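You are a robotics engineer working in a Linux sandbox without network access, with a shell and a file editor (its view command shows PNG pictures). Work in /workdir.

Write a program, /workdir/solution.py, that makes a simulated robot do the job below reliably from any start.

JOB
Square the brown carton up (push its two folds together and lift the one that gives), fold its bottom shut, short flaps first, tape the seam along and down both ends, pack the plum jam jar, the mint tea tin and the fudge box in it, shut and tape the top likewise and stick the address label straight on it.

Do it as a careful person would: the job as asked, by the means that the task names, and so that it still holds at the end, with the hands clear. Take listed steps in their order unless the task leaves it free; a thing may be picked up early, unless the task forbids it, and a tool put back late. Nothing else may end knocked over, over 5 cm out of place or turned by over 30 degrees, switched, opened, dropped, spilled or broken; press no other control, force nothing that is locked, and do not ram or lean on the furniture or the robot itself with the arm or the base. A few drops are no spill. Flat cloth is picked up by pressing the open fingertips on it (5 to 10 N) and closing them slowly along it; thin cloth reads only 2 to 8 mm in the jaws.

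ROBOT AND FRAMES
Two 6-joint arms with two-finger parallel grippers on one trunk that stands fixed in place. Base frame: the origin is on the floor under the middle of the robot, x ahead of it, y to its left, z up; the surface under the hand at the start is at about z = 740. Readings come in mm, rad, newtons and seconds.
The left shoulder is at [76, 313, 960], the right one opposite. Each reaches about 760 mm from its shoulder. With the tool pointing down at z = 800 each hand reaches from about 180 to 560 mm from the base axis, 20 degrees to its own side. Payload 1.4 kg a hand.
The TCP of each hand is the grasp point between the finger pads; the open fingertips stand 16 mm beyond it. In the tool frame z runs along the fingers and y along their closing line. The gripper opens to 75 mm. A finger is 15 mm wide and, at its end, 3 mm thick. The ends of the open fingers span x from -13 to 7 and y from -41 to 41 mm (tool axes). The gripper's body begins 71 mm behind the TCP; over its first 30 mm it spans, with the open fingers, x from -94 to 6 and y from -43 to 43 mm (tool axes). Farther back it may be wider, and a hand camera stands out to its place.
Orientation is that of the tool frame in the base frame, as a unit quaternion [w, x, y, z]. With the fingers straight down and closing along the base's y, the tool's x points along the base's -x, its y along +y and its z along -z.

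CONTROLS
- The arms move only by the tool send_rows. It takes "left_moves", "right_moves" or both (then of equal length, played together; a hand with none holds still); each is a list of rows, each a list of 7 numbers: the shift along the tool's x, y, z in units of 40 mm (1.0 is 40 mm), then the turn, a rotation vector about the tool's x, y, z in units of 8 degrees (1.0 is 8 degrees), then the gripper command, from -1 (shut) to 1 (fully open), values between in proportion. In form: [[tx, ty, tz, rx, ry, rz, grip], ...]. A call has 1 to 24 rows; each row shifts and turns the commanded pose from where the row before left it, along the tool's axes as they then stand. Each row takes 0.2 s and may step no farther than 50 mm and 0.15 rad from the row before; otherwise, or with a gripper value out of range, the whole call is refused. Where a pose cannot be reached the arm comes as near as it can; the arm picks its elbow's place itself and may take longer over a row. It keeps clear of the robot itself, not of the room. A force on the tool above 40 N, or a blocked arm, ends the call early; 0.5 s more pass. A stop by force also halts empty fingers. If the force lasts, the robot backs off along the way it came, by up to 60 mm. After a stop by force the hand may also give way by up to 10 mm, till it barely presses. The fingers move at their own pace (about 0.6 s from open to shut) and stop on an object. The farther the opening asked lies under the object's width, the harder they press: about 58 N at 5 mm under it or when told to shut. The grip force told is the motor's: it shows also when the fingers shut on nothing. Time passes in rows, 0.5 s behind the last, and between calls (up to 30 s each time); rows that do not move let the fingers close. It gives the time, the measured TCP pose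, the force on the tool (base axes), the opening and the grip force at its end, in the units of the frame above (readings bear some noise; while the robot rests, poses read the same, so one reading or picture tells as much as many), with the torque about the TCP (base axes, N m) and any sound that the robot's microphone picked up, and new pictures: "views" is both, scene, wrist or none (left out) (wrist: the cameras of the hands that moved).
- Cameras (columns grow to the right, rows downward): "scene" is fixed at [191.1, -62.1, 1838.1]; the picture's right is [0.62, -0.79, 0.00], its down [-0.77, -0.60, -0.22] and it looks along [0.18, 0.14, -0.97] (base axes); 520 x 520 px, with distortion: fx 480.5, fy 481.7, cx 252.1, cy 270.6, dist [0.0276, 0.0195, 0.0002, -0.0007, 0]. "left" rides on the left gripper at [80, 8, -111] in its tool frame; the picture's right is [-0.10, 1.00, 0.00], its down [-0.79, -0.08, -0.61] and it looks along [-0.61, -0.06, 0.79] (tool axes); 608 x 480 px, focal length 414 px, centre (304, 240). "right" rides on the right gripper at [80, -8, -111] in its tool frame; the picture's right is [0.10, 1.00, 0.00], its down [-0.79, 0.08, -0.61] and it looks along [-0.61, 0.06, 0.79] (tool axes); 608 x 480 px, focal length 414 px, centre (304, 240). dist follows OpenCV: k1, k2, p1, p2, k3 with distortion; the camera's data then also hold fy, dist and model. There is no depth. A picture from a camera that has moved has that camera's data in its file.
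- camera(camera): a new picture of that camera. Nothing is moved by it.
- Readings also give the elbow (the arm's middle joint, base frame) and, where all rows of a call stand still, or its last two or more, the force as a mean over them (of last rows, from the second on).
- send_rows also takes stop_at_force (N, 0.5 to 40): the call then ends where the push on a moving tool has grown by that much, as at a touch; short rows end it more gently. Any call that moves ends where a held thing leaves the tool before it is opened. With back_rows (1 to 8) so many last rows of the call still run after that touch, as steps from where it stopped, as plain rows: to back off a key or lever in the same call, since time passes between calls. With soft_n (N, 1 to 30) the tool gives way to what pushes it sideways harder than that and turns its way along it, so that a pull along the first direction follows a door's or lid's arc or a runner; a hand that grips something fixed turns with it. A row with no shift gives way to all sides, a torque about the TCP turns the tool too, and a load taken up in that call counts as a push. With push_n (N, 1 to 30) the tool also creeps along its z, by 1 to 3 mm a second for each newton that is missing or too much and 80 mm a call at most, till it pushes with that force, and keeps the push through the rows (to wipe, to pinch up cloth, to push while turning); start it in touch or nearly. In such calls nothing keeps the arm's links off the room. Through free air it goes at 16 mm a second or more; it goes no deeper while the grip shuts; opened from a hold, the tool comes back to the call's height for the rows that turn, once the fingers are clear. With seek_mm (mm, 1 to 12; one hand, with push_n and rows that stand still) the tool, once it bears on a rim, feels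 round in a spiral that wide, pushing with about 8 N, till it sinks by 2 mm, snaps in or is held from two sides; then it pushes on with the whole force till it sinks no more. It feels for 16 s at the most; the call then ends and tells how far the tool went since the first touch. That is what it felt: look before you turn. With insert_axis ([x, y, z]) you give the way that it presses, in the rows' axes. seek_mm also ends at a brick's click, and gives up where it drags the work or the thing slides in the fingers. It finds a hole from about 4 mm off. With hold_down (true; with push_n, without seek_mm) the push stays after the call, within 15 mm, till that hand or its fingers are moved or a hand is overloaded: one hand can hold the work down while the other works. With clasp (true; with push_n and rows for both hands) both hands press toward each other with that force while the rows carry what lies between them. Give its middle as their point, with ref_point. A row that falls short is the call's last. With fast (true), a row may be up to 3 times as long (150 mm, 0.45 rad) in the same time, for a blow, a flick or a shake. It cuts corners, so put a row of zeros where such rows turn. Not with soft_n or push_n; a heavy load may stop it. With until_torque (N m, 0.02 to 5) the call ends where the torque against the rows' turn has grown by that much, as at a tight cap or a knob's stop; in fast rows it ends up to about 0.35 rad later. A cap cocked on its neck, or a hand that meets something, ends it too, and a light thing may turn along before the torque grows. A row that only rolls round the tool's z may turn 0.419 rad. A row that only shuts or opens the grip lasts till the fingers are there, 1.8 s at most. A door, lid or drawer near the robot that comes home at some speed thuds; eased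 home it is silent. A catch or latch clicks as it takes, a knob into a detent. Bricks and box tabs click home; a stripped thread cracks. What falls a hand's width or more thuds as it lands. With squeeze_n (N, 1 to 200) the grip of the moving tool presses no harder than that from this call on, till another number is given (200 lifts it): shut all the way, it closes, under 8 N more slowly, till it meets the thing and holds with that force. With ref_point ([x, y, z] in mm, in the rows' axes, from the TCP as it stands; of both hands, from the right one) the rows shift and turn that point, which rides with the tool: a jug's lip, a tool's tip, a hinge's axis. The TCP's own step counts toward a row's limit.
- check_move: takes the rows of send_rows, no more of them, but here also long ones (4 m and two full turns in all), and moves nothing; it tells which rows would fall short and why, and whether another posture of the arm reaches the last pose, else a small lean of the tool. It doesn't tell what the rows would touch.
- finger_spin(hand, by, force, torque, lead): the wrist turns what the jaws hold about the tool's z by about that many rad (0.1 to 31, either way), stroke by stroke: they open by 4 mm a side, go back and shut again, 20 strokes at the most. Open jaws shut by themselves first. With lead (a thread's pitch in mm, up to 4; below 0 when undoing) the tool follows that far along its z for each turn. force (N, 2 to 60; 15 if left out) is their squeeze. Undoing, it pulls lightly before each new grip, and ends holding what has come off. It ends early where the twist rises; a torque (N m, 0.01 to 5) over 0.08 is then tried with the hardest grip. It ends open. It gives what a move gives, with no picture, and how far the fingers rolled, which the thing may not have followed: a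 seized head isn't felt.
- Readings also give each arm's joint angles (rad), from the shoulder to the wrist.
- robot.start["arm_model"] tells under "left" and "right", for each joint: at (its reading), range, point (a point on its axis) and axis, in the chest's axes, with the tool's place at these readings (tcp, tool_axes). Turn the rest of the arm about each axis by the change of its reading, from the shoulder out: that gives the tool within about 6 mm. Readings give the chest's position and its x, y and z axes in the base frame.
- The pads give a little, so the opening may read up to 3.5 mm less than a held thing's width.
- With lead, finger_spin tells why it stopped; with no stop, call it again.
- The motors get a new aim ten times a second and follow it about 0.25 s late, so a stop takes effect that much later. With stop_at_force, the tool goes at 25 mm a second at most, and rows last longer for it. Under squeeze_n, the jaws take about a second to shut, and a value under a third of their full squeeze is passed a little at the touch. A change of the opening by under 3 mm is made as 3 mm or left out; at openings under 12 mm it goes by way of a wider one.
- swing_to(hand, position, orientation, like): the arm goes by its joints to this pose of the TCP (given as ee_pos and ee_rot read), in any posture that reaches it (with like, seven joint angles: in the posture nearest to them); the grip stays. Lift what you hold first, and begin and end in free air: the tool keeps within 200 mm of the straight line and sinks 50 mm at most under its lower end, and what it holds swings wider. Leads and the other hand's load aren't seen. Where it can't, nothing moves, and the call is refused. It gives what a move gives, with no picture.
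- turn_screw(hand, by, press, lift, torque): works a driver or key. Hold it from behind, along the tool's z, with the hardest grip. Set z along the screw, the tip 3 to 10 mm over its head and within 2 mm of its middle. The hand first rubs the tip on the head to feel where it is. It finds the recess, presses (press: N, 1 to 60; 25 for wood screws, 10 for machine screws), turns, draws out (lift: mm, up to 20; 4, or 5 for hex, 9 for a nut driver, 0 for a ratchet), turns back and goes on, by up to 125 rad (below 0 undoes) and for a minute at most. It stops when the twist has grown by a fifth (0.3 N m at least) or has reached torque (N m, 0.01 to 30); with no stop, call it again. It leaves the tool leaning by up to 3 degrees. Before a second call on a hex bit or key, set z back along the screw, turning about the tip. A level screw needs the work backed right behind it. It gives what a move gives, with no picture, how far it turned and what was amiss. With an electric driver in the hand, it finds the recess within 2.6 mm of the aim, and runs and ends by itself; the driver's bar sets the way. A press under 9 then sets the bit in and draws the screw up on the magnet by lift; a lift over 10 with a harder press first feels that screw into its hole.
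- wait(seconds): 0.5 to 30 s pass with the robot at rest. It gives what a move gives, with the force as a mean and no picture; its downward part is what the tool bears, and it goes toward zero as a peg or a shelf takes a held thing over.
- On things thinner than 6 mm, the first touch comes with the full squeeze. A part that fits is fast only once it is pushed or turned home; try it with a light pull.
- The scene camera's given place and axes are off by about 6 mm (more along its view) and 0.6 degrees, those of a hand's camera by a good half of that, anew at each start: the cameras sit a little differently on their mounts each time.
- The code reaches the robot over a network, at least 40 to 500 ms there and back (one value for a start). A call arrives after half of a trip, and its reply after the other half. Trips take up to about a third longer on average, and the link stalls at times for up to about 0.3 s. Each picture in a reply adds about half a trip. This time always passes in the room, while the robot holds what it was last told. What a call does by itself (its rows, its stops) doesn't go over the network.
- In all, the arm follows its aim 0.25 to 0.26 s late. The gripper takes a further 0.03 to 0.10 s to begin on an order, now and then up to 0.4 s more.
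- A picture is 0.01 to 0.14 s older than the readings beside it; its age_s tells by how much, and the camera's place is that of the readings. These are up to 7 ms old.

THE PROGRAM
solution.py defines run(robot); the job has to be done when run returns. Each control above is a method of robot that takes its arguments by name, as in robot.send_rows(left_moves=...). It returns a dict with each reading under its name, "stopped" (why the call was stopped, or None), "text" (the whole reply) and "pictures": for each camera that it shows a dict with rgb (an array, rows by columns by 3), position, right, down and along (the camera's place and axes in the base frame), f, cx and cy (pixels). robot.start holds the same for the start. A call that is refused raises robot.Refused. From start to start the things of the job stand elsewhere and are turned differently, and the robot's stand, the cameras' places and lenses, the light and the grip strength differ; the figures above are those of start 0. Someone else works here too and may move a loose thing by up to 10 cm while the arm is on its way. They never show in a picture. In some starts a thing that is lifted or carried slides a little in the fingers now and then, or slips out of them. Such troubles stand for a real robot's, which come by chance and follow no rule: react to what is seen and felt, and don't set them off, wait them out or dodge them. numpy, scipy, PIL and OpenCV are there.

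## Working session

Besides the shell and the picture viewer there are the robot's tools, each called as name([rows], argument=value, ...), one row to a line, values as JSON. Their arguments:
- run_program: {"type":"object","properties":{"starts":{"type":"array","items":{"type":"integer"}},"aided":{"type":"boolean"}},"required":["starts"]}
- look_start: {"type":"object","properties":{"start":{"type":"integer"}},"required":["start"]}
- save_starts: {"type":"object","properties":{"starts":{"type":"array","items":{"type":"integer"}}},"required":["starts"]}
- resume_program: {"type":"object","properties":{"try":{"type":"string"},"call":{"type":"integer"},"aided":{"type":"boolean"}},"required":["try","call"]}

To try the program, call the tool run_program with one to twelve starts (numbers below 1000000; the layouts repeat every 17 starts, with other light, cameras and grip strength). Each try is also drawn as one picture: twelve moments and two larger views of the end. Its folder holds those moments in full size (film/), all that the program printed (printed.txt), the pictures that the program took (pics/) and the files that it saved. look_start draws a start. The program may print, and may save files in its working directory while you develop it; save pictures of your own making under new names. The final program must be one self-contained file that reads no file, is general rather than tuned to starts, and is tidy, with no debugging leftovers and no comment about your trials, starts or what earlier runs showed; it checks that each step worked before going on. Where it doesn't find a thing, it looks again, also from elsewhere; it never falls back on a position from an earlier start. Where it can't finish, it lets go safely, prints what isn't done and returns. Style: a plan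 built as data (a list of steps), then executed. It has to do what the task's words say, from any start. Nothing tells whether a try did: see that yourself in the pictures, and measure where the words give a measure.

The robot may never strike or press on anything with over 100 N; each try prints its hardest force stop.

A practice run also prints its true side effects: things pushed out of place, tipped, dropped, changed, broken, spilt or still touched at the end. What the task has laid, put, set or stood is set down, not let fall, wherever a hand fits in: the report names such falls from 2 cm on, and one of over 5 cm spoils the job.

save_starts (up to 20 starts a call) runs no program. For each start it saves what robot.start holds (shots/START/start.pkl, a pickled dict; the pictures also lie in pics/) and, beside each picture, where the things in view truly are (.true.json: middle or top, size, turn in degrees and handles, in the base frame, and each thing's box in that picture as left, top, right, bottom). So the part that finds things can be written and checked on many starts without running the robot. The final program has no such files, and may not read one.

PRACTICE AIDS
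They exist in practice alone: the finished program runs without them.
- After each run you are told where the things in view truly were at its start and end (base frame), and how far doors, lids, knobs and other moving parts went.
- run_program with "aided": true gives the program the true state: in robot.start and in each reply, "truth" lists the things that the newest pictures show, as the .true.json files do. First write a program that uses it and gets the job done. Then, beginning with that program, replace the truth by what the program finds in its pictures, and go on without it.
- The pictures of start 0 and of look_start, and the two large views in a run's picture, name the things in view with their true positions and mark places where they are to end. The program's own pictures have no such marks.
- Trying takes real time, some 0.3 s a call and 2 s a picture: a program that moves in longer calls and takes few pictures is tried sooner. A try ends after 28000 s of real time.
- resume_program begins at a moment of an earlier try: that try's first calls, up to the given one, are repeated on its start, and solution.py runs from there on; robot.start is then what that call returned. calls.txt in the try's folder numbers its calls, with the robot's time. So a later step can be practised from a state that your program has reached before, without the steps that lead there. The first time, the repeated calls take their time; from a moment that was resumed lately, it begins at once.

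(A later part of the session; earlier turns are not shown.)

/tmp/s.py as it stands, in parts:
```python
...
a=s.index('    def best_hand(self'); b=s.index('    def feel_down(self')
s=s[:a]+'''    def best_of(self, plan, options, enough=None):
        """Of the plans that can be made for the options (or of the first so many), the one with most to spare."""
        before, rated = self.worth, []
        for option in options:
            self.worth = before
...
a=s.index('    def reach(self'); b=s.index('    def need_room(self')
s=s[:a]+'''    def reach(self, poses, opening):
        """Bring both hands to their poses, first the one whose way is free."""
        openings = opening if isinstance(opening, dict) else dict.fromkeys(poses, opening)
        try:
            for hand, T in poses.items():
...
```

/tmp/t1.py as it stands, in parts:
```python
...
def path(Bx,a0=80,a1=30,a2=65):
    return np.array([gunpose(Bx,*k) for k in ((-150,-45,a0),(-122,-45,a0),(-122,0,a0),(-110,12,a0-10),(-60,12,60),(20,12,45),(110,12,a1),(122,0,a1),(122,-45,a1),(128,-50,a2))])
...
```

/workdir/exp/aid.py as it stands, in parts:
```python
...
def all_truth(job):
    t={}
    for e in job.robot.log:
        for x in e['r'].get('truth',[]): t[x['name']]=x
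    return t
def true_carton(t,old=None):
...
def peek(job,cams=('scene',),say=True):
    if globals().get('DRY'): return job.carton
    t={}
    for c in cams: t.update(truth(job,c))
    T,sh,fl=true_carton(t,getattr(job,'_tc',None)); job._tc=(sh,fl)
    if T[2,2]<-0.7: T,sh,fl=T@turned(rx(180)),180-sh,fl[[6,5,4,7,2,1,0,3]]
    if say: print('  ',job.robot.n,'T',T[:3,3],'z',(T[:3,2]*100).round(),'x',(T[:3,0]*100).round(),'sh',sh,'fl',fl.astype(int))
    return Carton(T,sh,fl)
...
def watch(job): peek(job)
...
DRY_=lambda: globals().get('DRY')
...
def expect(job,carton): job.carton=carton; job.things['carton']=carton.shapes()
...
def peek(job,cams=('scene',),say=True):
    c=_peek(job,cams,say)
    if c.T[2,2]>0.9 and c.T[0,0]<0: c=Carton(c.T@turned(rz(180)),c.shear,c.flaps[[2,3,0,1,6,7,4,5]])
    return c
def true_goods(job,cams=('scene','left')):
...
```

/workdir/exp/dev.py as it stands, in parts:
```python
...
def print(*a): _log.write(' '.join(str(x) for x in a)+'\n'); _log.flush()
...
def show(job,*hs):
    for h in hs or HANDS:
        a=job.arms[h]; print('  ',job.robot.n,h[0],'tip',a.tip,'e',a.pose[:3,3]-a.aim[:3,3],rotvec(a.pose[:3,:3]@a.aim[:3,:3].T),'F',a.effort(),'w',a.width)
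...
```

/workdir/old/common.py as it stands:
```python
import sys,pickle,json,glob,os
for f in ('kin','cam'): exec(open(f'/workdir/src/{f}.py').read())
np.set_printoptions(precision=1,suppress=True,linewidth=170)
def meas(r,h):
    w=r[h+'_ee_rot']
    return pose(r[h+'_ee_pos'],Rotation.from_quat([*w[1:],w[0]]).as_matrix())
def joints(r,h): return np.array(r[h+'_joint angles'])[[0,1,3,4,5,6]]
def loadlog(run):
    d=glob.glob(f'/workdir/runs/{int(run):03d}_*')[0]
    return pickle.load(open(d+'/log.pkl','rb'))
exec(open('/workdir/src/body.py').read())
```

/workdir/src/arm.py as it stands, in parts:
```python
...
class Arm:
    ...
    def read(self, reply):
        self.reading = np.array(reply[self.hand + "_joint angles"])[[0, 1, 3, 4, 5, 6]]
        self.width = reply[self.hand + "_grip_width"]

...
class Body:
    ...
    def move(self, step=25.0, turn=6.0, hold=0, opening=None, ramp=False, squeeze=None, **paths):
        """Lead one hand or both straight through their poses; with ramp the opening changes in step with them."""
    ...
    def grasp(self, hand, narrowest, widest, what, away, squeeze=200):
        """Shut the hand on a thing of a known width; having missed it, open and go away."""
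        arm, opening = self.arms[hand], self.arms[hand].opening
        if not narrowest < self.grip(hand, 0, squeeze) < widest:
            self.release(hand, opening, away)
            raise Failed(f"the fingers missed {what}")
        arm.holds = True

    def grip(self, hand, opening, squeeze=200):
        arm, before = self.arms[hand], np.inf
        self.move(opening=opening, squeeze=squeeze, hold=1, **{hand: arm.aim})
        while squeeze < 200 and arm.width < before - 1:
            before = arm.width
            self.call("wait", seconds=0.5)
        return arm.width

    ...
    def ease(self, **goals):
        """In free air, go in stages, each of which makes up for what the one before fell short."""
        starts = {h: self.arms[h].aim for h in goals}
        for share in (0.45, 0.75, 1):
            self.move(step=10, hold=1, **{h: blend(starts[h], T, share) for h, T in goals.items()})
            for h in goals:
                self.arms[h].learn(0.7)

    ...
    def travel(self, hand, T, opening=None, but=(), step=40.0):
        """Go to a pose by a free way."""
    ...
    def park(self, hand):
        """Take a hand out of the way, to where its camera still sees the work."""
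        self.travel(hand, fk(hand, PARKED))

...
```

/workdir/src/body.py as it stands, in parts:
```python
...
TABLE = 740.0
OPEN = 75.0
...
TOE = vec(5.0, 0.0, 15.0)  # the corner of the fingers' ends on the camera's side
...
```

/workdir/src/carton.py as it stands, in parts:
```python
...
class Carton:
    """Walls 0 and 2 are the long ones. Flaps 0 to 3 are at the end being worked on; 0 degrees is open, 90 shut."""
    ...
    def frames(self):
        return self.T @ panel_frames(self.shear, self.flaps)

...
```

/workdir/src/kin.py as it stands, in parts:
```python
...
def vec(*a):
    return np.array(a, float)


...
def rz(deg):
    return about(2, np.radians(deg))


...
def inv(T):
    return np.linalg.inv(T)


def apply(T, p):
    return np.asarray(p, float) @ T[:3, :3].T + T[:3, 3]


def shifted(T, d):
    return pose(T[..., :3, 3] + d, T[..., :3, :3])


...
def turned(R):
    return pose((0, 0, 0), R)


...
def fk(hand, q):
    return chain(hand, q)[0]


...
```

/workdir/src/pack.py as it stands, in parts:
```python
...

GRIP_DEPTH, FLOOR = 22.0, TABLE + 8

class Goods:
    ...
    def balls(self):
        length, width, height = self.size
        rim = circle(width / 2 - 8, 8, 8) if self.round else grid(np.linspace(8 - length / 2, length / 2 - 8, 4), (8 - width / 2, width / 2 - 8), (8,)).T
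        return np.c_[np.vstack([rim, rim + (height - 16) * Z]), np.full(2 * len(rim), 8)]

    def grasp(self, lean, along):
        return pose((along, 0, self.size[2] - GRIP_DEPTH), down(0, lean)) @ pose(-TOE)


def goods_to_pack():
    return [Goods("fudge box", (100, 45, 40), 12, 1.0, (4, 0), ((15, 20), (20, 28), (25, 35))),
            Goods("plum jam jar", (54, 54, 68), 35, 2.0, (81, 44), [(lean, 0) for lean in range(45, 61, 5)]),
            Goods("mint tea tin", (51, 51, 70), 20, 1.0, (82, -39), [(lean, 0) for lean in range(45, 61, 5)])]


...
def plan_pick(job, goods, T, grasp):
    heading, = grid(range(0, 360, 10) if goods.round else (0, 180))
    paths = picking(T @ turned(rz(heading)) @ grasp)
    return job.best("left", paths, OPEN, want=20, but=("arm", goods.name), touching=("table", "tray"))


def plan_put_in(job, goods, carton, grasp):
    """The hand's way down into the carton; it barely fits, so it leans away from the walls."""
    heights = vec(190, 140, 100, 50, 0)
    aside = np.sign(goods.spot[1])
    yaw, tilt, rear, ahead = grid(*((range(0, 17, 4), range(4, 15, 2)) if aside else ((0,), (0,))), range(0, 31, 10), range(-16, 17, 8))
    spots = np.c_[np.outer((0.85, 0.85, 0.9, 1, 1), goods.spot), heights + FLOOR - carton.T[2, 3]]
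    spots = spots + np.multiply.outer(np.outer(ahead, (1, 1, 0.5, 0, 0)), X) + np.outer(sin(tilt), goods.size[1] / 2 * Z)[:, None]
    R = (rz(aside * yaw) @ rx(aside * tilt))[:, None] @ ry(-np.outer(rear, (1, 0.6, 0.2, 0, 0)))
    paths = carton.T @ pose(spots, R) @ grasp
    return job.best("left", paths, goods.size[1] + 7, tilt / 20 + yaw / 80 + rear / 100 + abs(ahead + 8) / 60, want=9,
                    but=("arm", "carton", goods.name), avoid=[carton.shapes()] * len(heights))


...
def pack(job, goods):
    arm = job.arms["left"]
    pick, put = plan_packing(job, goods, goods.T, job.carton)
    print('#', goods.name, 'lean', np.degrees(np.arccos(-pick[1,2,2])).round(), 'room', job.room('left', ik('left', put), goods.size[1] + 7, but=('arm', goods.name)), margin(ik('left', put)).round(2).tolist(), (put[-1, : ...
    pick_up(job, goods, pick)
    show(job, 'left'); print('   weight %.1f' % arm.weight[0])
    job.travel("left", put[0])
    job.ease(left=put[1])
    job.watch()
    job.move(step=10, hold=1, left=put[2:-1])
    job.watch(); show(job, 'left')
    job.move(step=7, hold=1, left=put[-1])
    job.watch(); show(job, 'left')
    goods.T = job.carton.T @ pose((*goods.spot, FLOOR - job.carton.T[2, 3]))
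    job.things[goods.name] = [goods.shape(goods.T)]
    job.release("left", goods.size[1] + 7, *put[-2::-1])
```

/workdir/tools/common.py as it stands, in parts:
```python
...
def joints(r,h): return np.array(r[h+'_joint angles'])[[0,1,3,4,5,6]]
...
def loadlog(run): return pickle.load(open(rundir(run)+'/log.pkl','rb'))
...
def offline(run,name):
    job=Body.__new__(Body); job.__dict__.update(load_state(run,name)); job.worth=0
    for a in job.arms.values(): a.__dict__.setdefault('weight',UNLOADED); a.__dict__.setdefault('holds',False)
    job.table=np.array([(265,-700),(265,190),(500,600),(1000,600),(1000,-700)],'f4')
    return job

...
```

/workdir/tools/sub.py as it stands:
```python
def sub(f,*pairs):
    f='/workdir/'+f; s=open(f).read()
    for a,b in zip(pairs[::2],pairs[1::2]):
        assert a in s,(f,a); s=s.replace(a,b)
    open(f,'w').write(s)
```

resume_program(try="070_start10", call=334, aided=true)

```text
start 10: the program ran to its end; ended at 664 s after 20 calls; force stops 0; side effects: pk carton back top is still touched; pk fudge is still touched; picture: runs/072_start10/film.png
truly, at the start (base frame, mm): brown carton middle [449.0, 54.0, 742.0], turned -93.0 degrees; plum jam jar middle [568.0, 406.0, 778.0], turned -66.0 degrees; brown carton inside top [404.0, 57.0, 818.0], turned -93.0 degrees; mint tea tin middle [611.0, 310.0, 779.0], turned -66.0 degrees; fudge box middle [513.0, 320.0, 764.0], turned -64.0 degrees; address label middle [485.0, -311.0, 815.0], turned -96.0 degrees; brown carton back bottom flap middle [352.0, -91.0, 751.0], turned to 0.0 degrees (shut 90.0, open 0.0); brown carton back wall middle [441.0, -95.0, 751.0], turned to 178.0 degrees (shut 90.0, open 0.0); brown carton front bottom flap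 middle [360.0, 59.0, 742.0], turned to 0.0 degrees (shut 90.0, open 0.0); brown carton left bottom flap middle [366.0, 94.0, 748.0], turned to 0.0 degrees (shut 90.0, open 0.0); brown carton left wall middle [451.0, 89.0, 748.0], turned to 2.0 degrees (shut 90.0, open 0.0); brown carton back top flap middle [530.0, -100.0, 751.0], turned to 0.0 degrees (shut 90.0, open 0.0); brown carton front top flap middle [538.0, 50.0, 742.0], turned to 0.0 degrees (shut 90.0, open 0.0); brown carton left top flap middle [536.0, 85.0, 748.0], turned to 0.0 degrees (shut 90.0, open 0.0); label feeder middle [511.0, -314.0, 777.0], turned -96.0 degrees
truly, at the end (base frame, mm): brown carton middle [520.0, -230.0, 792.0], turned 163.0 degrees; plum jam jar middle [568.0, 406.0, 778.0], turned -66.0 degrees; brown carton inside top [543.0, -156.0, 748.0], turned 163.0 degrees; mint tea tin middle [611.0, 310.0, 779.0], turned -66.0 degrees; fudge box middle [582.0, -60.0, 895.0], turned -16.0 degrees; address label middle [485.0, -311.0, 815.0], turned -96.0 degrees; brown carton back top flap middle [565.0, -82.0, 881.0], turned to -0.6 degrees (shut 90.0, open 0.0); brown carton back wall middle [565.0, -83.0, 792.0], turned to 90.2 degrees (shut 90.0, open 0.0); brown carton left top flap middle [649.0, -188.0, 877.0], turned to 1.3 degrees (shut 90.0, open 0.0); brown carton right top flap middle [436.0, -124.0, 877.0], turned to 1.3 degrees (shut 90.0, open 0.0); brown carton front top flap middle [521.0, -229.0, 881.0], turned to 1.0 degrees (shut 90.0, open 0.0); brown carton left wall middle [650.0, -189.0, 792.0], turned to 89.8 degrees (shut 90.0, open 0.0); brown carton back bottom flap middle [554.0, -119.0, 742.0], turned to 90.2 degrees (shut 90.0, open 0.0); brown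 carton left bottom flap middle [613.0, -178.0, 746.0], turned to 89.9 degrees (shut 90.0, open 0.0); brown carton right wall middle [436.0, -124.0, 792.0], turned to 89.8 degrees (shut 90.0, open 0.0); brown carton right bottom flap middle [472.0, -135.0, 746.0], turned to 89.9 degrees (shut 90.0, open 0.0)
truly, parts that move: brown carton back bottom flap turns from 90 (shut) to 0 (open) degrees: 0 at the start, 0 to 90.3 on the way, 90.2 at the end; brown carton back wall turns from 90 (shut) to 0 (open) degrees: 178 at the start, 90.2 to 178 on the way, 90.2 at the end; brown carton front bottom flap turns from 90 (shut) to 0 (open) degrees: 0 at the start, 0 to 90.3 on the way, 90.2 at the end; brown carton left bottom flap turns from 90 (shut) to 0 (open) degrees: 0 at the start, 0 to 90 on the way, 89.9 at the end; brown carton left wall turns from 90 (shut) to 0 (open) degrees: 2 at the start, 2 to 89.8 on the way, 89.8 at the end; brown carton back top flap turns from 90 (shut) to 0 (open) degrees: 0 at the start, -0.6 to 1.7 on the way, -0.6 at the end; brown carton front top flap turns from 90 (shut) to 0 (open) degrees: 0 at the start, 0 to 1 on the way, 1 at the end; brown carton left top flap turns from 90 (shut) to 0 (open) degrees: 0 at the start, 0 to 1.3 on the way, 1.3 at the end
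```

```bash
cd /workdir; tools/o
```

```text
     fudge box [-78.6 303.5 -28.8] z 764.0 yaw -45 tilt 0
     plum jam jar [-54.4 402.7 -14.8] z 778.0 yaw -47 tilt 0
     mint tea tin [ 17.4 325.8 -13.9] z 779.0 yaw -47 tilt 0
# fudge box lean 25.0 room [61.3 38.1 15.9  2.1  2.9] [0.39, 0.43, 0.32, 0.32, 0.42] [[-91.0, 0.0, -42.0], [-0.0, 100.0, -0.0], [42.0, 0.0, -91.0]]
   346 l tip [530.2 281.8 800.1] e [-1.4  0.1 -4.3] [0.3 0.6 0.2] F [-0.1  0.1  1.4] w 43.9
   weight 1.5
   351 T [456.2 -90.8 792.7] z [ -0.   0. 100.] x [-96.  27.  -0.] sh 90.2 fl [ 1  1  1  1 90 89 90 89]
   353 T [ 505.5 -128.1  792.7] z [ -0.  -0. 100.] x [-96.  28.   0.] sh 90.2 fl [ 1  1  1  1 90 89 90 89]
   353 l tip [575.2 -41.5 922.1] e [ 39.4 -31.7 100.3] [-10.1 -13.4  -0.3] F [  5.2  -2.1 -15.6] w 44.1
  STOP 354 stopped in row 9 (left hand): the arm was blocked (hand on something outside); the commanded pose is now the measured one
Traceback (most recent call last):
  File "solution.py", line 1851, in run
    try: main(job)
         ~~~~^^^^^
  File "solution.py", line 1944, in main
    pack(job,g); after(job,job.carton); true_goods(job); mark(job,g.name.split()[-1])
    ~~~~^^^^^^^
  File "solution.py", line 1783, in pack
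    job.move(step=7, hold=1, left=put[-1])
    ~~~~~~~~^^^^^^^^^^^^^^^^^^^^^^^^^^^^^^
  File "solution.py", line 581, in move
    raise Failed(reply["stopped"] or "the arm fell short of its way")
<run_path>.Failed: stopped in row 9 (left hand): the arm was blocked (hand on something outside); the commanded pose is now the measured one
```

View /workdir/runs/072_start10/film.png

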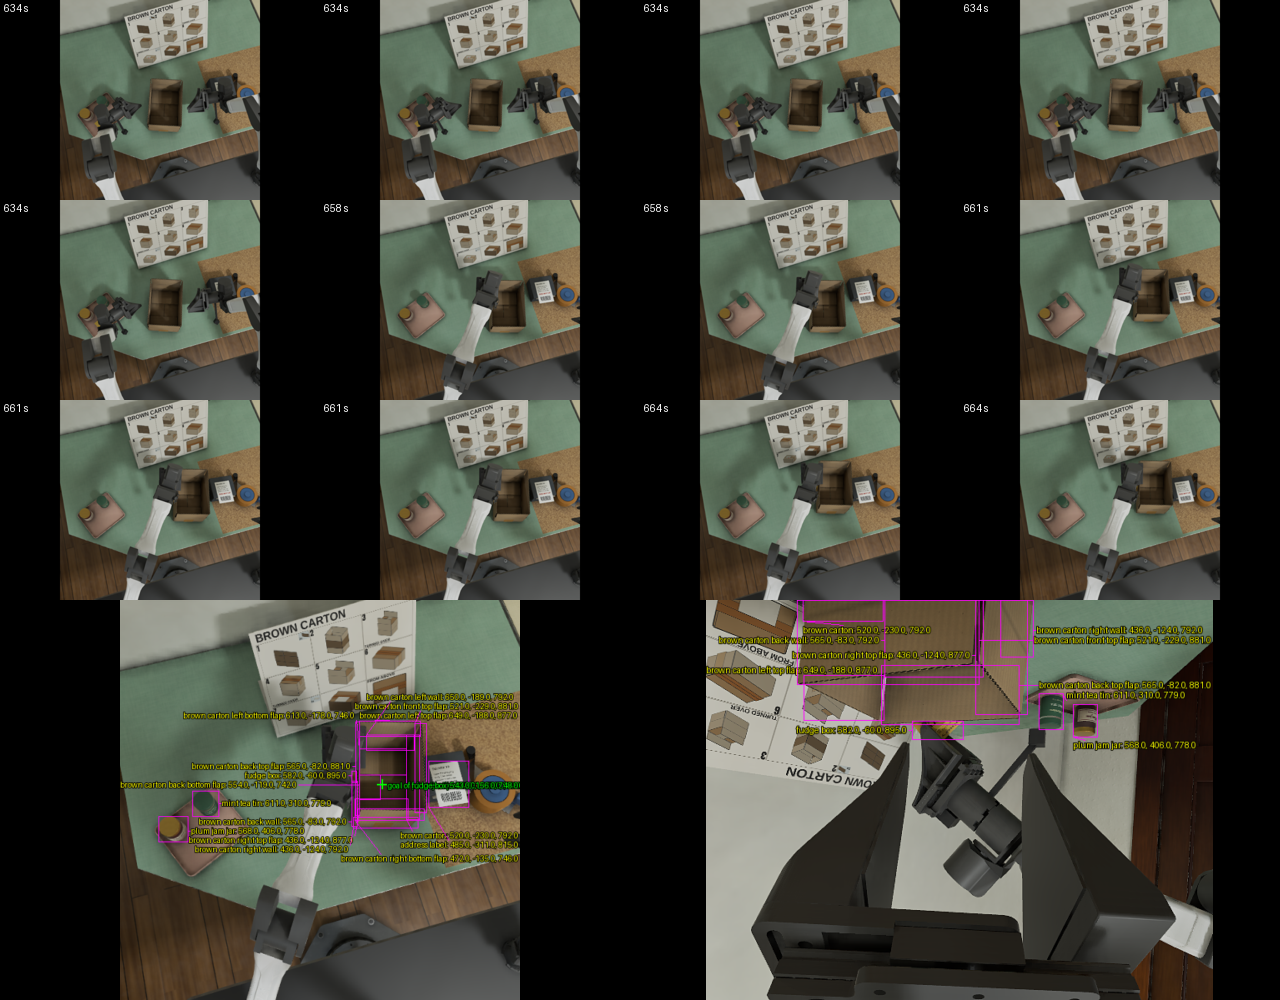

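```bash
cd /workdir; cat runs/072_start10/trace.txt; python3 - <<'E'
exec(open('/workdir/tools/common.py').read())
for e in loadlog(72):
    for t in e['r'].get('truth',[]):
        if t['name']=='fudge box': print(e['n'],{k:v for k,v in t.items() if k in('centre','yaw','tilt')})
E
```

```text
337 travel:654 t638 r [ 319.5 -307.5 1032. ] F[-1.6 -1.3 2.2] w50
338 travel:654 t641 l [527.2 298.2 826.8] F[ 0.4 -0.2 -2.2] w75
339 pick_up:1763 t642 l [526.6 294.8 797.6] F[ 0.2 -0.2 -1.5] w75
340 pick_up:1763 t644 l [526.3 289.7 776. ] F[-0.5 0.2 0.4] w75
341 pick_up:1763 t645 l [527.1 287.7 761.9] F[-0. -0. 0.4] w75
342 pick_up:1764 t646 l [526.4 287.7 759.6] F[-0.2 0.1 1.1] w63
343 pick_up:1764 t647 l [528. 287.8 759.7] F[-0.3 0.1 1.1] w45 r [ 319. -308.2 1031.7] F[-1.3 -0.9 1.9] w50
344 pick_up:1764 t648 l [528.4 287.8 760.7] F[-0.2 0. 0.8] w44 r [ 319. -308.2 1031.7] F[-1.3 -0.9 1.9] w50
345 pick_up:1764 t649 l [528.4 287.8 760.7] F[-0.2 0. 0.8] w44 r [ 319. -308.2 1031.7] F[-1.3 -0.9 1.9] w50
346 pick_up:1768 t651 l [526.8 288.7 797.7] F[-0. 0. 1.3] w44
347 travel:654 t654 l [514.5 -1.2 963. ] F[ 0.6 -0.5 -0.5] w44
348 pack:1779 t656 l [514.7 0.4 940.4] F[-0.2 -0. -0.4] w44
349 pack:1779 t657 l [514.4 -0.4 923.6] F[ 0.3 -0.1 -0.2] w44
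350 pack:1779 t658 l [518.7 -3.3 922.2] F[ 0.4 -0.1 -2.4] w44
352 pack:1781 t661 l [568.8 -39.6 917.6] F[ 4.8 -2. -15.9] w44
354 pack:1783 t664 l [608.2 -67.8 919. ] F[ 2.6 -0.3 -17.6] w44
335 {'centre': [513.0, 320.0, 764.0], 'yaw': -64.0, 'tilt': 0}
336 {'centre': [513.0, 320.0, 764.0], 'yaw': -64.0, 'tilt': 0}
337 {'centre': [513.0, 320.0, 764.0], 'yaw': -64.0, 'tilt': 0}
338 {'centre': [513.0, 320.0, 764.0], 'yaw': -64.0, 'tilt': 0}
339 {'centre': [513.0, 320.0, 764.0], 'yaw': -64.0, 'tilt': 0}
340 {'centre': [513.0, 320.0, 764.0], 'yaw': -64.0, 'tilt': 0}
341 {'centre': [513.0, 320.0, 764.0], 'yaw': -64.0, 'tilt': 0}
342 {'centre': [513.0, 320.0, 764.0], 'yaw': -64.0, 'tilt': 0}
343 {'centre': [512.0, 320.0, 764.0], 'yaw': -64.0, 'tilt': 0}
344 {'centre': [512.0, 320.0, 764.0], 'yaw': -64.0, 'tilt': 0}
345 {'centre': [512.0, 320.0, 764.0], 'yaw': -64.0, 'tilt': 0}
346 {'centre': [512.0, 315.0, 785.0], 'yaw': -64.0, 'tilt': 23}
347 {'centre': [487.0, 9.0, 943.0], 'yaw': -19.0, 'tilt': 34}
348 {'centre': [486.0, 8.0, 922.0], 'yaw': -19.0, 'tilt': 32}
349 {'centre': [486.0, 8.0, 906.0], 'yaw': -19.0, 'tilt': 31}
350 {'centre': [490.0, 5.0, 905.0], 'yaw': -19.0, 'tilt': 32}
```

```bash
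cd /workdir; cat > exp/k2.py <<'E'
RESUME=('70','turned')
def main(job):
    c=job.carton; job.expect(Carton(c.T@turned(rz(180)),90,[1]*4+[90]*4))
    job.goods=goods_to_pack(); true_goods(job)
    global GRIP_DEPTH
    GRIP_DEPTH=28
    g=job.goods[0]; path=plan_pick(job,g,g.T,g.grasp(20,28)); job.park('right')
    job.travel("left", path[0], OPEN); job.ease(left=path[1])
    for sq in (12,16,20,25,30):
        job.grip('left',0,sq); r=job.robot.last
        job.move(step=12,hold=2,left=path[2]); 
        t=all_truth(job)['fudge box']
        print(sq,r['left_grip_width'],r['left_grip_force'],{k:v for k,v in t.items() if k not in('size','name','box')})
        job.move(step=12,hold=1,left=shifted(path[1],-2*Z)); job.grip('left',56)
    job.move(left=path[0])
E
tools/b exp/k2.py no
```

```text
(no output)
```

resume_program(try="070_start10", call=334, aided=true)

```text
start 10: the program ran to its end; ended at 686 s after 35 calls; force stops 0; side effects: none; picture: runs/073_start10/film.png
truly, at the start (base frame, mm): brown carton middle [449.0, 54.0, 742.0], turned -93.0 degrees; plum jam jar middle [568.0, 406.0, 778.0], turned -66.0 degrees; brown carton inside top [404.0, 57.0, 818.0], turned -93.0 degrees; mint tea tin middle [611.0, 310.0, 779.0], turned -66.0 degrees; fudge box middle [513.0, 320.0, 764.0], turned -64.0 degrees; address label middle [485.0, -311.0, 815.0], turned -96.0 degrees; brown carton back bottom flap middle [352.0, -91.0, 751.0], turned to 0.0 degrees (shut 90.0, open 0.0); brown carton back wall middle [441.0, -95.0, 751.0], turned to 178.0 degrees (shut 90.0, open 0.0); brown carton front bottom flap middle [360.0, 59.0, 742.0], turned to 0.0 degrees (shut 90.0, open 0.0); brown carton left bottom flap middle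 [366.0, 94.0, 748.0], turned to 0.0 degrees (shut 90.0, open 0.0); brown carton left wall middle [451.0, 89.0, 748.0], turned to 2.0 degrees (shut 90.0, open 0.0); brown carton back top flap middle [530.0, -100.0, 751.0], turned to 0.0 degrees (shut 90.0, open 0.0); brown carton front top flap middle [538.0, 50.0, 742.0], turned to 0.0 degrees (shut 90.0, open 0.0); brown carton left top flap middle [536.0, 85.0, 748.0], turned to 0.0 degrees (shut 90.0, open 0.0); label feeder middle [511.0, -314.0, 777.0], turned -96.0 degrees
truly, at the end (base frame, mm): brown carton middle [464.0, -65.0, 792.0], turned 161.0 degrees; brown carton inside top [489.0, 7.0, 748.0], turned 161.0 degrees; mint tea tin middle [611.0, 310.0, 779.0], turned -66.0 degrees; fudge box middle [507.0, 322.0, 764.0], turned -62.0 degrees; address label middle [485.0, -311.0, 815.0], turned -96.0 degrees; gift tray middle [554.0, 339.0, 746.0], turned -66.0 degrees; brown carton back wall middle [514.0, 80.0, 792.0], turned to 90.2 degrees (shut 90.0, open 0.0); brown carton back top flap middle [514.0, 80.0, 881.0], turned to 0.9 degrees (shut 90.0, open 0.0); brown carton back bottom flap middle [502.0, 44.0, 742.0], turned to 90.3 degrees (shut 90.0, open 0.0); brown carton right wall middle [383.0, 44.0, 792.0], turned to 89.8 degrees (shut 90.0, open 0.0); brown carton right top flap middle [384.0, 43.0, 877.0], turned to 1.3 degrees (shut 90.0, open 0.0); brown carton right bottom flap middle [419.0, 31.0, 746.0], turned to 89.9 degrees (shut 90.0, open 0.0); blue tape gun middle [422.0, -460.0, 769.0], turned 39.0 degrees; brown carton left bottom flap middle [559.0, -16.0, 746.0], turned to 90.0 degrees (shut 90.0, open 0.0); label feeder middle [511.0, -314.0, 777.0], turned -96.0 degrees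; brown carton front top flap middle [465.0, -65.0, 881.0], turned to 1.0 degrees (shut 90.0, open 0.0)
truly, parts that move: brown carton back bottom flap turns from 90 (shut) to 0 (open) degrees: 0 at the start, 0 to 90.3 on the way, 90.3 at the end; brown carton back wall turns from 90 (shut) to 0 (open) degrees: 178 at the start, 90.2 to 178 on the way, 90.2 at the end; brown carton front bottom flap turns from 90 (shut) to 0 (open) degrees: 0 at the start, 0 to 90.3 on the way, 90.3 at the end; brown carton left bottom flap turns from 90 (shut) to 0 (open) degrees: 0 at the start, 0 to 90 on the way, 90 at the end; brown carton left wall turns from 90 (shut) to 0 (open) degrees: 2 at the start, 2 to 89.8 on the way, 89.8 at the end; brown carton back top flap turns from 90 (shut) to 0 (open) degrees: 0 at the start, 0 to 0.9 on the way, 0.9 at the end; brown carton front top flap turns from 90 (shut) to 0 (open) degrees: 0 at the start, 0 to 1 on the way, 1 at the end; brown carton left top flap turns from 90 (shut) to 0 (open) degrees: 0 at the start, 0 to 1.3 on the way, 1.3 at the end
```

```bash
cd /workdir; tools/o
```

```text
     fudge box [-78.6 303.5 -28.8] z 764.0 yaw -45 tilt 0
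     plum jam jar [-54.4 402.7 -14.8] z 778.0 yaw -47 tilt 0
     mint tea tin [ 17.4 325.8 -13.9] z 779.0 yaw -47 tilt 0
12 43.9 9.3 {'centre': [508.0, 320.0, 797.0], 'yaw': -64.0, 'tilt': 1, 'foot_top_z': [776.0, 818.0]}
16 43.9 10.7 {'centre': [507.0, 321.0, 799.0], 'yaw': -63.0, 'tilt': 1, 'foot_top_z': [779.0, 819.0]}
20 43.5 16.4 {'centre': [507.0, 322.0, 799.0], 'yaw': -62.0, 'tilt': 1, 'foot_top_z': [778.0, 819.0]}
25 42.8 23.5 {'centre': [506.0, 322.0, 800.0], 'yaw': -62.0, 'tilt': 1, 'foot_top_z': [779.0, 821.0]}
30 42.0 25.8 {'centre': [506.0, 322.0, 802.0], 'yaw': -62.0, 'tilt': 1, 'foot_top_z': [781.0, 823.0]}
```

```bash
cd /workdir; python3 - <<'E'
import sys; sys.path.insert(0,'tools')
from sub import sub
sub('src/pack.py','GRIP_DEPTH, FLOOR = 22.0, TABLE + 8','FLOOR = TABLE + 8',
'def grasp(self, lean, along):','def grasp(self, lean, along, depth):','GRIP_DEPTH','depth',
'(100, 45, 40), 12, 1.0, (4, 0), ((15, 20), (20, 28), (25, 35)))','(100, 45, 40), 22, 1.4, (4, 0), ((15, 20, 28), (20, 28, 28), (24, 32, 28)))',
'(81, 44), [(lean, 0)','(81, 44), [(lean, 0, 24)','(82, -39), [(lean, 0)','(82, -39), [(lean, 0, 24)',
'heights = vec(190, 140, 100, 50, 0)','heights = vec(205, 140, 100, 50, 0)',
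'''np.vstack([rim, rim + (height - 16) * Z]), np.full(2 * len(rim), 8)]''','''np.vstack([rim - 12 * Z, rim + (height - 16) * Z]), np.full(2 * len(rim), 8)]''',
'''    job.watch(); show(job, 'left')
    job.move(step=7, hold=1, left=put[-1])
    job.watch(); show(job, 'left')''','''    job.watch(); show(job, 'left'); goodshow(job,goods)
    job.move(step=7, hold=1, left=put[-1])
    job.watch(); show(job, 'left'); goodshow(job,goods)''')
E
cat >> exp/aid.py <<'E'
def goodshow(job,g):
    if DRY_(): return
    c=peek(job,('scene','left'),say=False); e=all_truth(job)[g.name]
    print('      ',g.name,apply(inv(c.T),e['centre'])[:2],'foot',e['centre'][2]-g.size[2]/2,'tilt',e.get('tilt'),'toe',apply(inv(c.T),apply(job.arms['left'].pose,TOE)))
E
tools/b exp/k1.py
```

```text
resume 070_start10 call 334
# fudge box lean 24.0 room [67.5 35.6 11.9  0.6  1.5] [0.29, 0.43, 0.32, 0.31, 0.41] [[-91.0, -0.0, -41.0], [-0.0, 100.0, -0.0], [41.0, 0.0, -91.0]]
# plum jam jar lean 55.0 room [79.7 18.5  9.8  4.6  5.5] [0.65, 0.88, 0.92, 0.93, 0.97] [[-60.0, 12.0, -79.0], [-14.0, 96.0, 24.0], [79.0, 25.0, -56.0]]
# mint tea tin lean 55.0 room [79.8 18.6  9.8  1.8  2.6] [0.79, 0.99, 1.03, 1.01, 1.05] [[-58.0, -3.0, -81.0], [14.0, 98.0, -14.0], [80.0, -19.0, -57.0]]
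```

resume_program(try="070_start10", call=334, aided=true)

```text
start 10: the program ran to its end; ended at 746 s after 96 calls; force stops 0; side effects: pk fudge was dropped, not set down; fudge box was let fall 6 cm into its place; picture: runs/074_start10/film.png
truly, at the start (base frame, mm): brown carton middle [449.0, 54.0, 742.0], turned -93.0 degrees; plum jam jar middle [568.0, 406.0, 778.0], turned -66.0 degrees; brown carton inside top [404.0, 57.0, 818.0], turned -93.0 degrees; mint tea tin middle [611.0, 310.0, 779.0], turned -66.0 degrees; fudge box middle [513.0, 320.0, 764.0], turned -64.0 degrees; address label middle [485.0, -311.0, 815.0], turned -96.0 degrees; brown carton back bottom flap middle [352.0, -91.0, 751.0], turned to 0.0 degrees (shut 90.0, open 0.0); brown carton back wall middle [441.0, -95.0, 751.0], turned to 178.0 degrees (shut 90.0, open 0.0); brown carton front bottom flap middle [360.0, 59.0, 742.0], turned to 0.0 degrees (shut 90.0, open 0.0); brown carton left bottom flap middle [366.0, 94.0, 748.0], turned to 0.0 degrees (shut 90.0, open 0.0); brown carton left wall middle [451.0, 89.0, 748.0], turned to 2.0 degrees (shut 90.0, open 0.0); brown carton back top flap middle [530.0, -100.0, 751.0], turned to 0.0 degrees (shut 90.0, open 0.0); brown carton front top flap middle [538.0, 50.0, 742.0], turned to 0.0 degrees (shut 90.0, open 0.0); brown carton left top flap middle [536.0, 85.0, 748.0], turned to 0.0 degrees (shut 90.0, open 0.0); label feeder middle [511.0, -314.0, 777.0], turned -96.0 degrees
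truly, at the end (base frame, mm): brown carton middle [447.0, -55.0, 792.0], turned 160.0 degrees; plum jam jar middle [561.0, 32.0, 781.0], turned -18.0 degrees; fudge box middle [451.0, 13.0, 766.0], turned -26.0 degrees; address label middle [485.0, -311.0, 815.0], turned -96.0 degrees; brown carton front top flap middle [447.0, -55.0, 881.0], turned to 0.9 degrees (shut 90.0, open 0.0); brown carton left top flap middle [579.0, -21.0, 877.0], turned to -1.1 degrees (shut 90.0, open 0.0); brown carton back top flap middle [499.0, 89.0, 881.0], turned to 0.8 degrees (shut 90.0, open 0.0); brown carton right top flap middle [370.0, 54.0, 877.0], turned to 3.3 degrees (shut 90.0, open 0.0); brown carton left wall middle [578.0, -21.0, 792.0], turned to 89.8 degrees (shut 90.0, open 0.0); brown carton back wall middle [499.0, 89.0, 792.0], turned to 90.2 degrees (shut 90.0, open 0.0); brown carton left bottom flap middle [542.0, -8.0, 746.0], turned to 89.8 degrees (shut 90.0, open 0.0); brown carton front bottom flap middle [460.0, -19.0, 742.0], turned to 90.2 degrees (shut 90.0, open 0.0); brown carton right wall middle [368.0, 55.0, 792.0], turned to 89.8 degrees (shut 90.0, open 0.0); brown carton back bottom flap middle [486.0, 53.0, 742.0], turned to 90.2 degrees (shut 90.0, open 0.0); brown carton right bottom flap middle [404.0, 42.0, 746.0], turned to 89.8 degrees (shut 90.0, open 0.0); blue tape gun middle [422.0, -460.0, 769.0], turned 39.0 degrees
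truly, parts that move: brown carton back bottom flap turns from 90 (shut) to 0 (open) degrees: 0 at the start, 0 to 90.3 on the way, 90.2 at the end; brown carton back wall turns from 90 (shut) to 0 (open) degrees: 178 at the start, 90.2 to 178 on the way, 90.2 at the end; brown carton front bottom flap turns from 90 (shut) to 0 (open) degrees: 0 at the start, 0 to 90.3 on the way, 90.2 at the end; brown carton left bottom flap turns from 90 (shut) to 0 (open) degrees: 0 at the start, 0 to 90 on the way, 89.8 at the end; brown carton left wall turns from 90 (shut) to 0 (open) degrees: 2 at the start, 2 to 89.8 on the way, 89.8 at the end; brown carton back top flap turns from 90 (shut) to 0 (open) degrees: 0 at the start, 0 to 0.9 on the way, 0.8 at the end; brown carton front top flap turns from 90 (shut) to 0 (open) degrees: 0 at the start, 0 to 1 on the way, 0.9 at the end; brown carton left top flap turns from 90 (shut) to 0 (open) degrees: 0 at the start, -2.3 to 1.3 on the way, -1.1 at the end
```

```bash
cd /workdir; tools/o
```

```text
     fudge box [-78.6 303.5 -28.8] z 764.0 yaw -45 tilt 0
     plum jam jar [-54.4 402.7 -14.8] z 778.0 yaw -47 tilt 0
     mint tea tin [ 17.4 325.8 -13.9] z 779.0 yaw -47 tilt 0
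# fudge box lean 24.0 room [67.5 35.6 11.9  0.6  1.5] [0.29, 0.43, 0.32, 0.31, 0.41] [[-91.0, -0.0, -41.0], [-0.0, 100.0, -0.0], [41.0, 0.0, -91.0]]
   345 l tip [529.4 284.7 795. ] e [-1.   0.4 -3.3] [0.3 0.5 0.2] F [-0.1 -0.   1.1] w 43.3
   weight 2.1
   350 T [489.1   7.4 792.7] z [  0.   0. 100.] x [-95.  32.   0.] sh 90.2 fl [ 0  1  1  1 90 89 90 90]
   352 T [489.1   7.4 792.7] z [  0.   0. 100.] x [-95.  32.   0.] sh 90.2 fl [ 0  2  1  1 90 89 90 90]
   352 l tip [527.8 -11.5 838. ] e [-2.6 -4.5 25.5] [-1.2 -0.3 -0.4] F [ 3.8 -1.4 -6.9] w 43.3
       fudge box [ 0.7 -5.5] foot 823.0 tilt 2 toe [35.  -5.4 42.8]
   356 T [479.9  10.6 809.3] z [-15.   5.  99.] x [-93.  32. -16.] sh 90.2 fl [ 0 17  1 -1 90 89 90 89]
   356 l tip [512.8 -11.6 823.7] e [-16.8  -4.1  61.6] [-2.3  3.2 -0.9] F [ 11.1  -4.4 -19.5] w 43.3
       fudge box [ 1.7 -9.7] foot 811.0 tilt 4 toe [ 32.1 -10.3   7.3]
   365 T [472.6  16.5 792.7] z [  0.   0. 100.] x [-94.  33.   0.] sh 90.2 fl [ 0  3  0 -1 90 89 90 89]
     fudge box [-19.2 -10.5 -26.7] z 766.0 yaw -6 tilt 3
     plum jam jar [-40.6 399.  -14.7] z 778.0 yaw -46 tilt 0
     mint tea tin [ 32.1 322.9 -13.7] z 779.0 yaw -46 tilt 0
== mark box call 367 t 670.2 real 50
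# plum jam jar lean 55.0 room [79.3 16.9  6.6  4.7  2.6] [0.79, 1.0, 1.03, 1.04, 1.04] [[-60.0, 12.0, -79.0], [-14.0, 96.0, 24.0], [79.0, 25.0, -56.0]]
   375 l tip [569.9 400.4 829. ] e [-1.  -1.1 -4.9] [-0.3  1.   0.1] F [0.3 0.4 0.6] w 52.9
   weight 2.7
   381 T [472.7  16.7 792.7] z [ -0.  -0. 100.] x [-94.  33.   0.] sh 90.2 fl [ 0  3  0 -1 90 89 90 89]
   383 T [473.   16.4 792.7] z [ -0.  -0. 100.] x [-94.  34.   0.] sh 90.2 fl [ 0  3  0 -1 90 89 90 89]
   383 l tip [568.6  19.1 853.5] e [2.  1.2 0.5] [-0.   0.1  0.2] F [-0.6 -0.1  0.8] w 52.9
       plum jam jar [82.4 36.7] foot 805.0 tilt 14 toe [83.4 35.6 54.9]
   387 T [473.   16.4 792.7] z [ -0.  -0. 100.] x [-94.  34.   0.] sh 90.2 fl [ 0  3  0 -1 90 89 90 89]
   387 l tip [568.2  20.  805.4] e [1.6 2.  2.3] [ 0.  -0.3  0.2] F [-0.5 -0.1  0.2] w 52.9
       plum jam jar [82.1 37.6] foot 756.0 tilt 14 toe [82.8 36.3  6.8]
   396 T [473.   17.  792.7] z [ -0.   0. 100.] x [-94.  34.  -0.] sh 90.2 fl [ 0  3  0 -1 90 89 90 89]
     fudge box [-19.3 -11.3 -26.7] z 766.0 yaw -6 tilt 3
     plum jam jar [ 77.6  44.1 -11.7] z 781.0 yaw 2 tilt 0
     mint tea tin [ 29.9 322.5 -13.7] z 779.0 yaw -46 tilt 0
== mark jar call 398 t 707.3 real 94
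# mint tea tin lean 55.0 room [79.4 17.   6.8  1.9  1.8] [0.91, 1.1, 1.14, 1.13, 1.16] [[-58.0, -3.0, -81.0], [14.0, 98.0, -14.0], [80.0, -19.0, -57.0]]
   408 l tip [612.5 304.4 830.7] e [-0.6 -0.7 -5.2] [ 0.   0.8 -0. ] F [0.4 0.3 0.7] w 50.2
   weight 1.5
   413 T [473.   17.  792.7] z [ -0.   0. 100.] x [-94.  34.  -0.] sh 90.2 fl [ 0  3  0 -1 90 89 90 89]
   415 T [473.   17.  792.7] z [ -0.   0. 100.] x [-94.  34.  -0.] sh 90.2 fl [ 0  3  0 -1 90 89 90 89]
   415 l tip [545.4 -44.1 853.6] e [ 0.4 -0.4  0.5] [-0.1 -0.1  0.2] F [-0.3  0.1  0.1] w 50.2
       mint tea tin [ 84.7 -34.2] foot 804.0 tilt 6 toe [ 83.5 -32.8  54.9]
   419 T [473.   17.  792.7] z [ -0.   0. 100.] x [-94.  34.  -0.] sh 90.2 fl [ 0  3  0 -1 90 89 90 89]
   419 l tip [544.9 -43.8 804.4] e [-0.1 -0.1  1.3] [-0.2 -0.1  0.3] F [ 0.2 -0.2 -0.4] w 50.2
       mint tea tin [ 84.4 -33.2] foot 755.0 tilt 6 toe [ 82.9 -32.8   5.7]
   428 T [473.   17.  792.7] z [  0.  -0. 100.] x [-94.  34.   0.] sh 90.2 fl [ 0  3  0 -1 90 89 90 89]
     fudge box [-19.3 -11.3 -26.7] z 766.0 yaw -6 tilt 3
     plum jam jar [ 77.6  44.1 -11.7] z 781.0 yaw 2 tilt 0
     mint tea tin [ 80.9 -32.4 -10.7] z 782.0 yaw -10 tilt 0
== mark tin call 430 t 745.7 real 140
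```

```bash
cd /workdir; cat runs/074_start10/trace.txt | sed -n 10,22p; cat > /tmp/a.py <<'E'
exec(open('/workdir/tools/common.py').read())
exec(open('/workdir/exp/aid.py').read().split('def peek')[0])
job=offline(74,'box'); L=loadlog(74); a=job.arms['left']
for e in L:
    if 'left_joint angles' in e['r']: T=fk('left',joints(e['r'],'left')+a.offset)
    if e['n'] in (350,352,356):
        t={x['name']:x for x in e['r']['truth']}; c=Carton(*true_carton(t))
        for k in (5,7):
            P=apply(c.frames()[k],[(0,0,76),(0,-3.5,76),(0,0,40)]); print(e['n'],k,apply(inv(T),P)[:,[0,2]].tolist().__repr__()[:0],apply(inv(T),P)[:,[0,2]].ravel())
E
python3 /tmp/a.py; ls runs/072_start10/pics runs/074_start10/pics | head -30; cat tools/crop.py | head -20
```

```text
346 travel:654 t653 l [513. -3.1 975. ] F[-0. 0. -1.] w43
347 pack:1779 t655 l [513.5 -0.6 942.1] F[-0.3 0.1 -0.3] w43
348 pack:1779 t656 l [513.5 0.4 922. ] F[ 0.3 -0.1 -0.4] w43
349 pack:1779 t657 l [512.8 -0. 903.5] F[ 0.1 0.1 -0. ] w43
351 pack:1781 t661 l [520.5 -9. 835.6] F[ 3.6 -1.3 -7. ] w43
355 pack:1783 t663 l [505.4 -9. 821.7] F[ 10.5 -4.2 -19.7] w43
359 release:605 t665 l [498.9 -6.8 816.2] F[ 10.6 -4. -19.2] w43
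360 release:606 t666 l [515.3 -4.9 752.6] F[0.4 0.7 1.5] w52
361 release:607 t669 l [512.5 -1.6 962.8] F[-0.1 -0.3 1.2] w52
362 swing:623 t670 l [512.3 -0.8 965.1] F[-0.7 0.2 1.1] w52
368 travel:654 t672 r [ 317.8 -311.2 1031.7] F[ 0.1 0.5 -0.2] w50
369 travel:654 t676 l [557.2 422.1 834.7] F[0.4 0.4 0.5] w75
370 pick_up:1763 t678 l [562.1 414.7 813.5] F[-0. 0.2 0.3] w75
350 5  [134.8 122.4 136.6 125.4 166.  104.3]
350 7  [ 75.8 156.2  77.6 159.3  44.7 174.2]
352 5  [105.4  67.7 106.8  70.8 138.   52.5]
352 7  [ 43.6  96.   45.   99.2  10.9 111.1]
356 5  [ 81.3  53.   82.1  56.4 116.5  45.1]
356 7  [ 15.   67.9  15.7  71.3 -20.2  75.7]
runs/072_start10/pics:
389_right.json
389_right.png
390_scene.json
390_scene.png
391_left.json
391_left.png
406_scene.json
406_scene.png
408_scene.json
408_scene.png

runs/074_start10/pics:
389_right.json
389_right.png
390_scene.json
390_scene.png
391_left.json
391_left.png
405_scene.json
405_scene.png
407_scene.json
407_scene.png
408_scene.json
408_scene.png
409_left.json
409_left.png
411_scene.json
411_scene.png
412_scene.json
#!/usr/bin/env python3
# crop.py out cols scale file:x0,y0,w,h ...   (coordinates in the 180-turned picture for hand cameras)
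import sys,cv2,numpy as np,os
out,cols,sc=sys.argv[1],int(sys.argv[2]),float(sys.argv[3])
ims=[]
for a in sys.argv[4:]:
    f,b=a.split(':');x,y,w,h=map(int,b.split(','))
    im=cv2.imread(f)
    if 'left' in f or 'right' in f: im=im[::-1,::-1].copy()
    im=cv2.resize(im[y:y+h,x:x+w],None,fx=sc,fy=sc,interpolation=cv2.INTER_CUBIC)
    cv2.putText(im,os.path.basename(f)[:-4]+' '+b,(4,14),0,0.5,(0,255,255),1,cv2.LINE_AA)
    ims.append(im)
H=max(i.shape[0] for i in ims);W=max(i.shape[1] for i in ims)
rows=(len(ims)+cols-1)//cols
M=np.zeros((rows*H,cols*W,3),np.uint8)
for k,im in enumerate(ims):
    r,c=divmod(k,cols);M[r*H:r*H+im.shape[0],c*W:c*W+im.shape[1]]=im
cv2.imwrite(out,M)
```

```bash
cd /workdir; sed -i 's/for k in (5,7)/for k in (9,11)/' /tmp/a.py; python3 /tmp/a.py; python3 - <<'E'
exec(open('/workdir/tools/common.py').read())
job=offline(74,'box'); L=loadlog(72); a=job.arms['left']
r=[e['r'] for e in L if 'left_joint angles' in e['r']][-1]
print(joints(r,'left'))
E
ls runs/072_start10/film; ls runs/018_start10/pics | head -50 | tr '\n' ' '
```

```text
350 9  [114.2 -62.1 117.2 -63.9 132.9 -31.3]
350 11  [-73.4  46.1 -76.5  47.8 -56.1  77.7]
352 9  [ 100.1 -117.2  103.2 -118.8  116.6  -85.2]
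352 11  [-95.1 -27.2 -98.3 -25.8 -80.7   5.8]
356 9  [  96.4 -120.6   99.4 -122.4  114.7  -89.6]
356 11  [ -97.6  -81.  -101.   -80.2  -89.1  -46.1]
[0.6 1.  0.8 0.5 1.7 0.2]
00_634s.png
01_634s.png
02_634s.png
03_634s.png
04_634s.png
05_658s.png
06_658s.png
07_661s.png
08_661s.png
09_661s.png
10_664s.png
11_664s.png
000_left.json 000_left.png 000_right.json 000_right.png 000_scene.json 000_scene.png 005_left.json 005_left.png 009_left.json 009_left.png 013_left.json 013_left.png 017_left.json 017_left.png 020_left.json 020_left.png 024_left.json 024_left.png 027_left.json 027_left.png 031_left.json 031_left.png 036_left.json 036_left.png 040_left.json 040_left.png 043_right.json 043_right.png 047_right.json 047_right.png 051_right.json 051_right.png 054_right.json 054_right.png 058_right.json 058_right.png 062_right.json 062_right.png 065_right.json 065_right.png 069_right.json 069_right.png 073_right.json 073_right.png 077_right.json 077_right.png 
```

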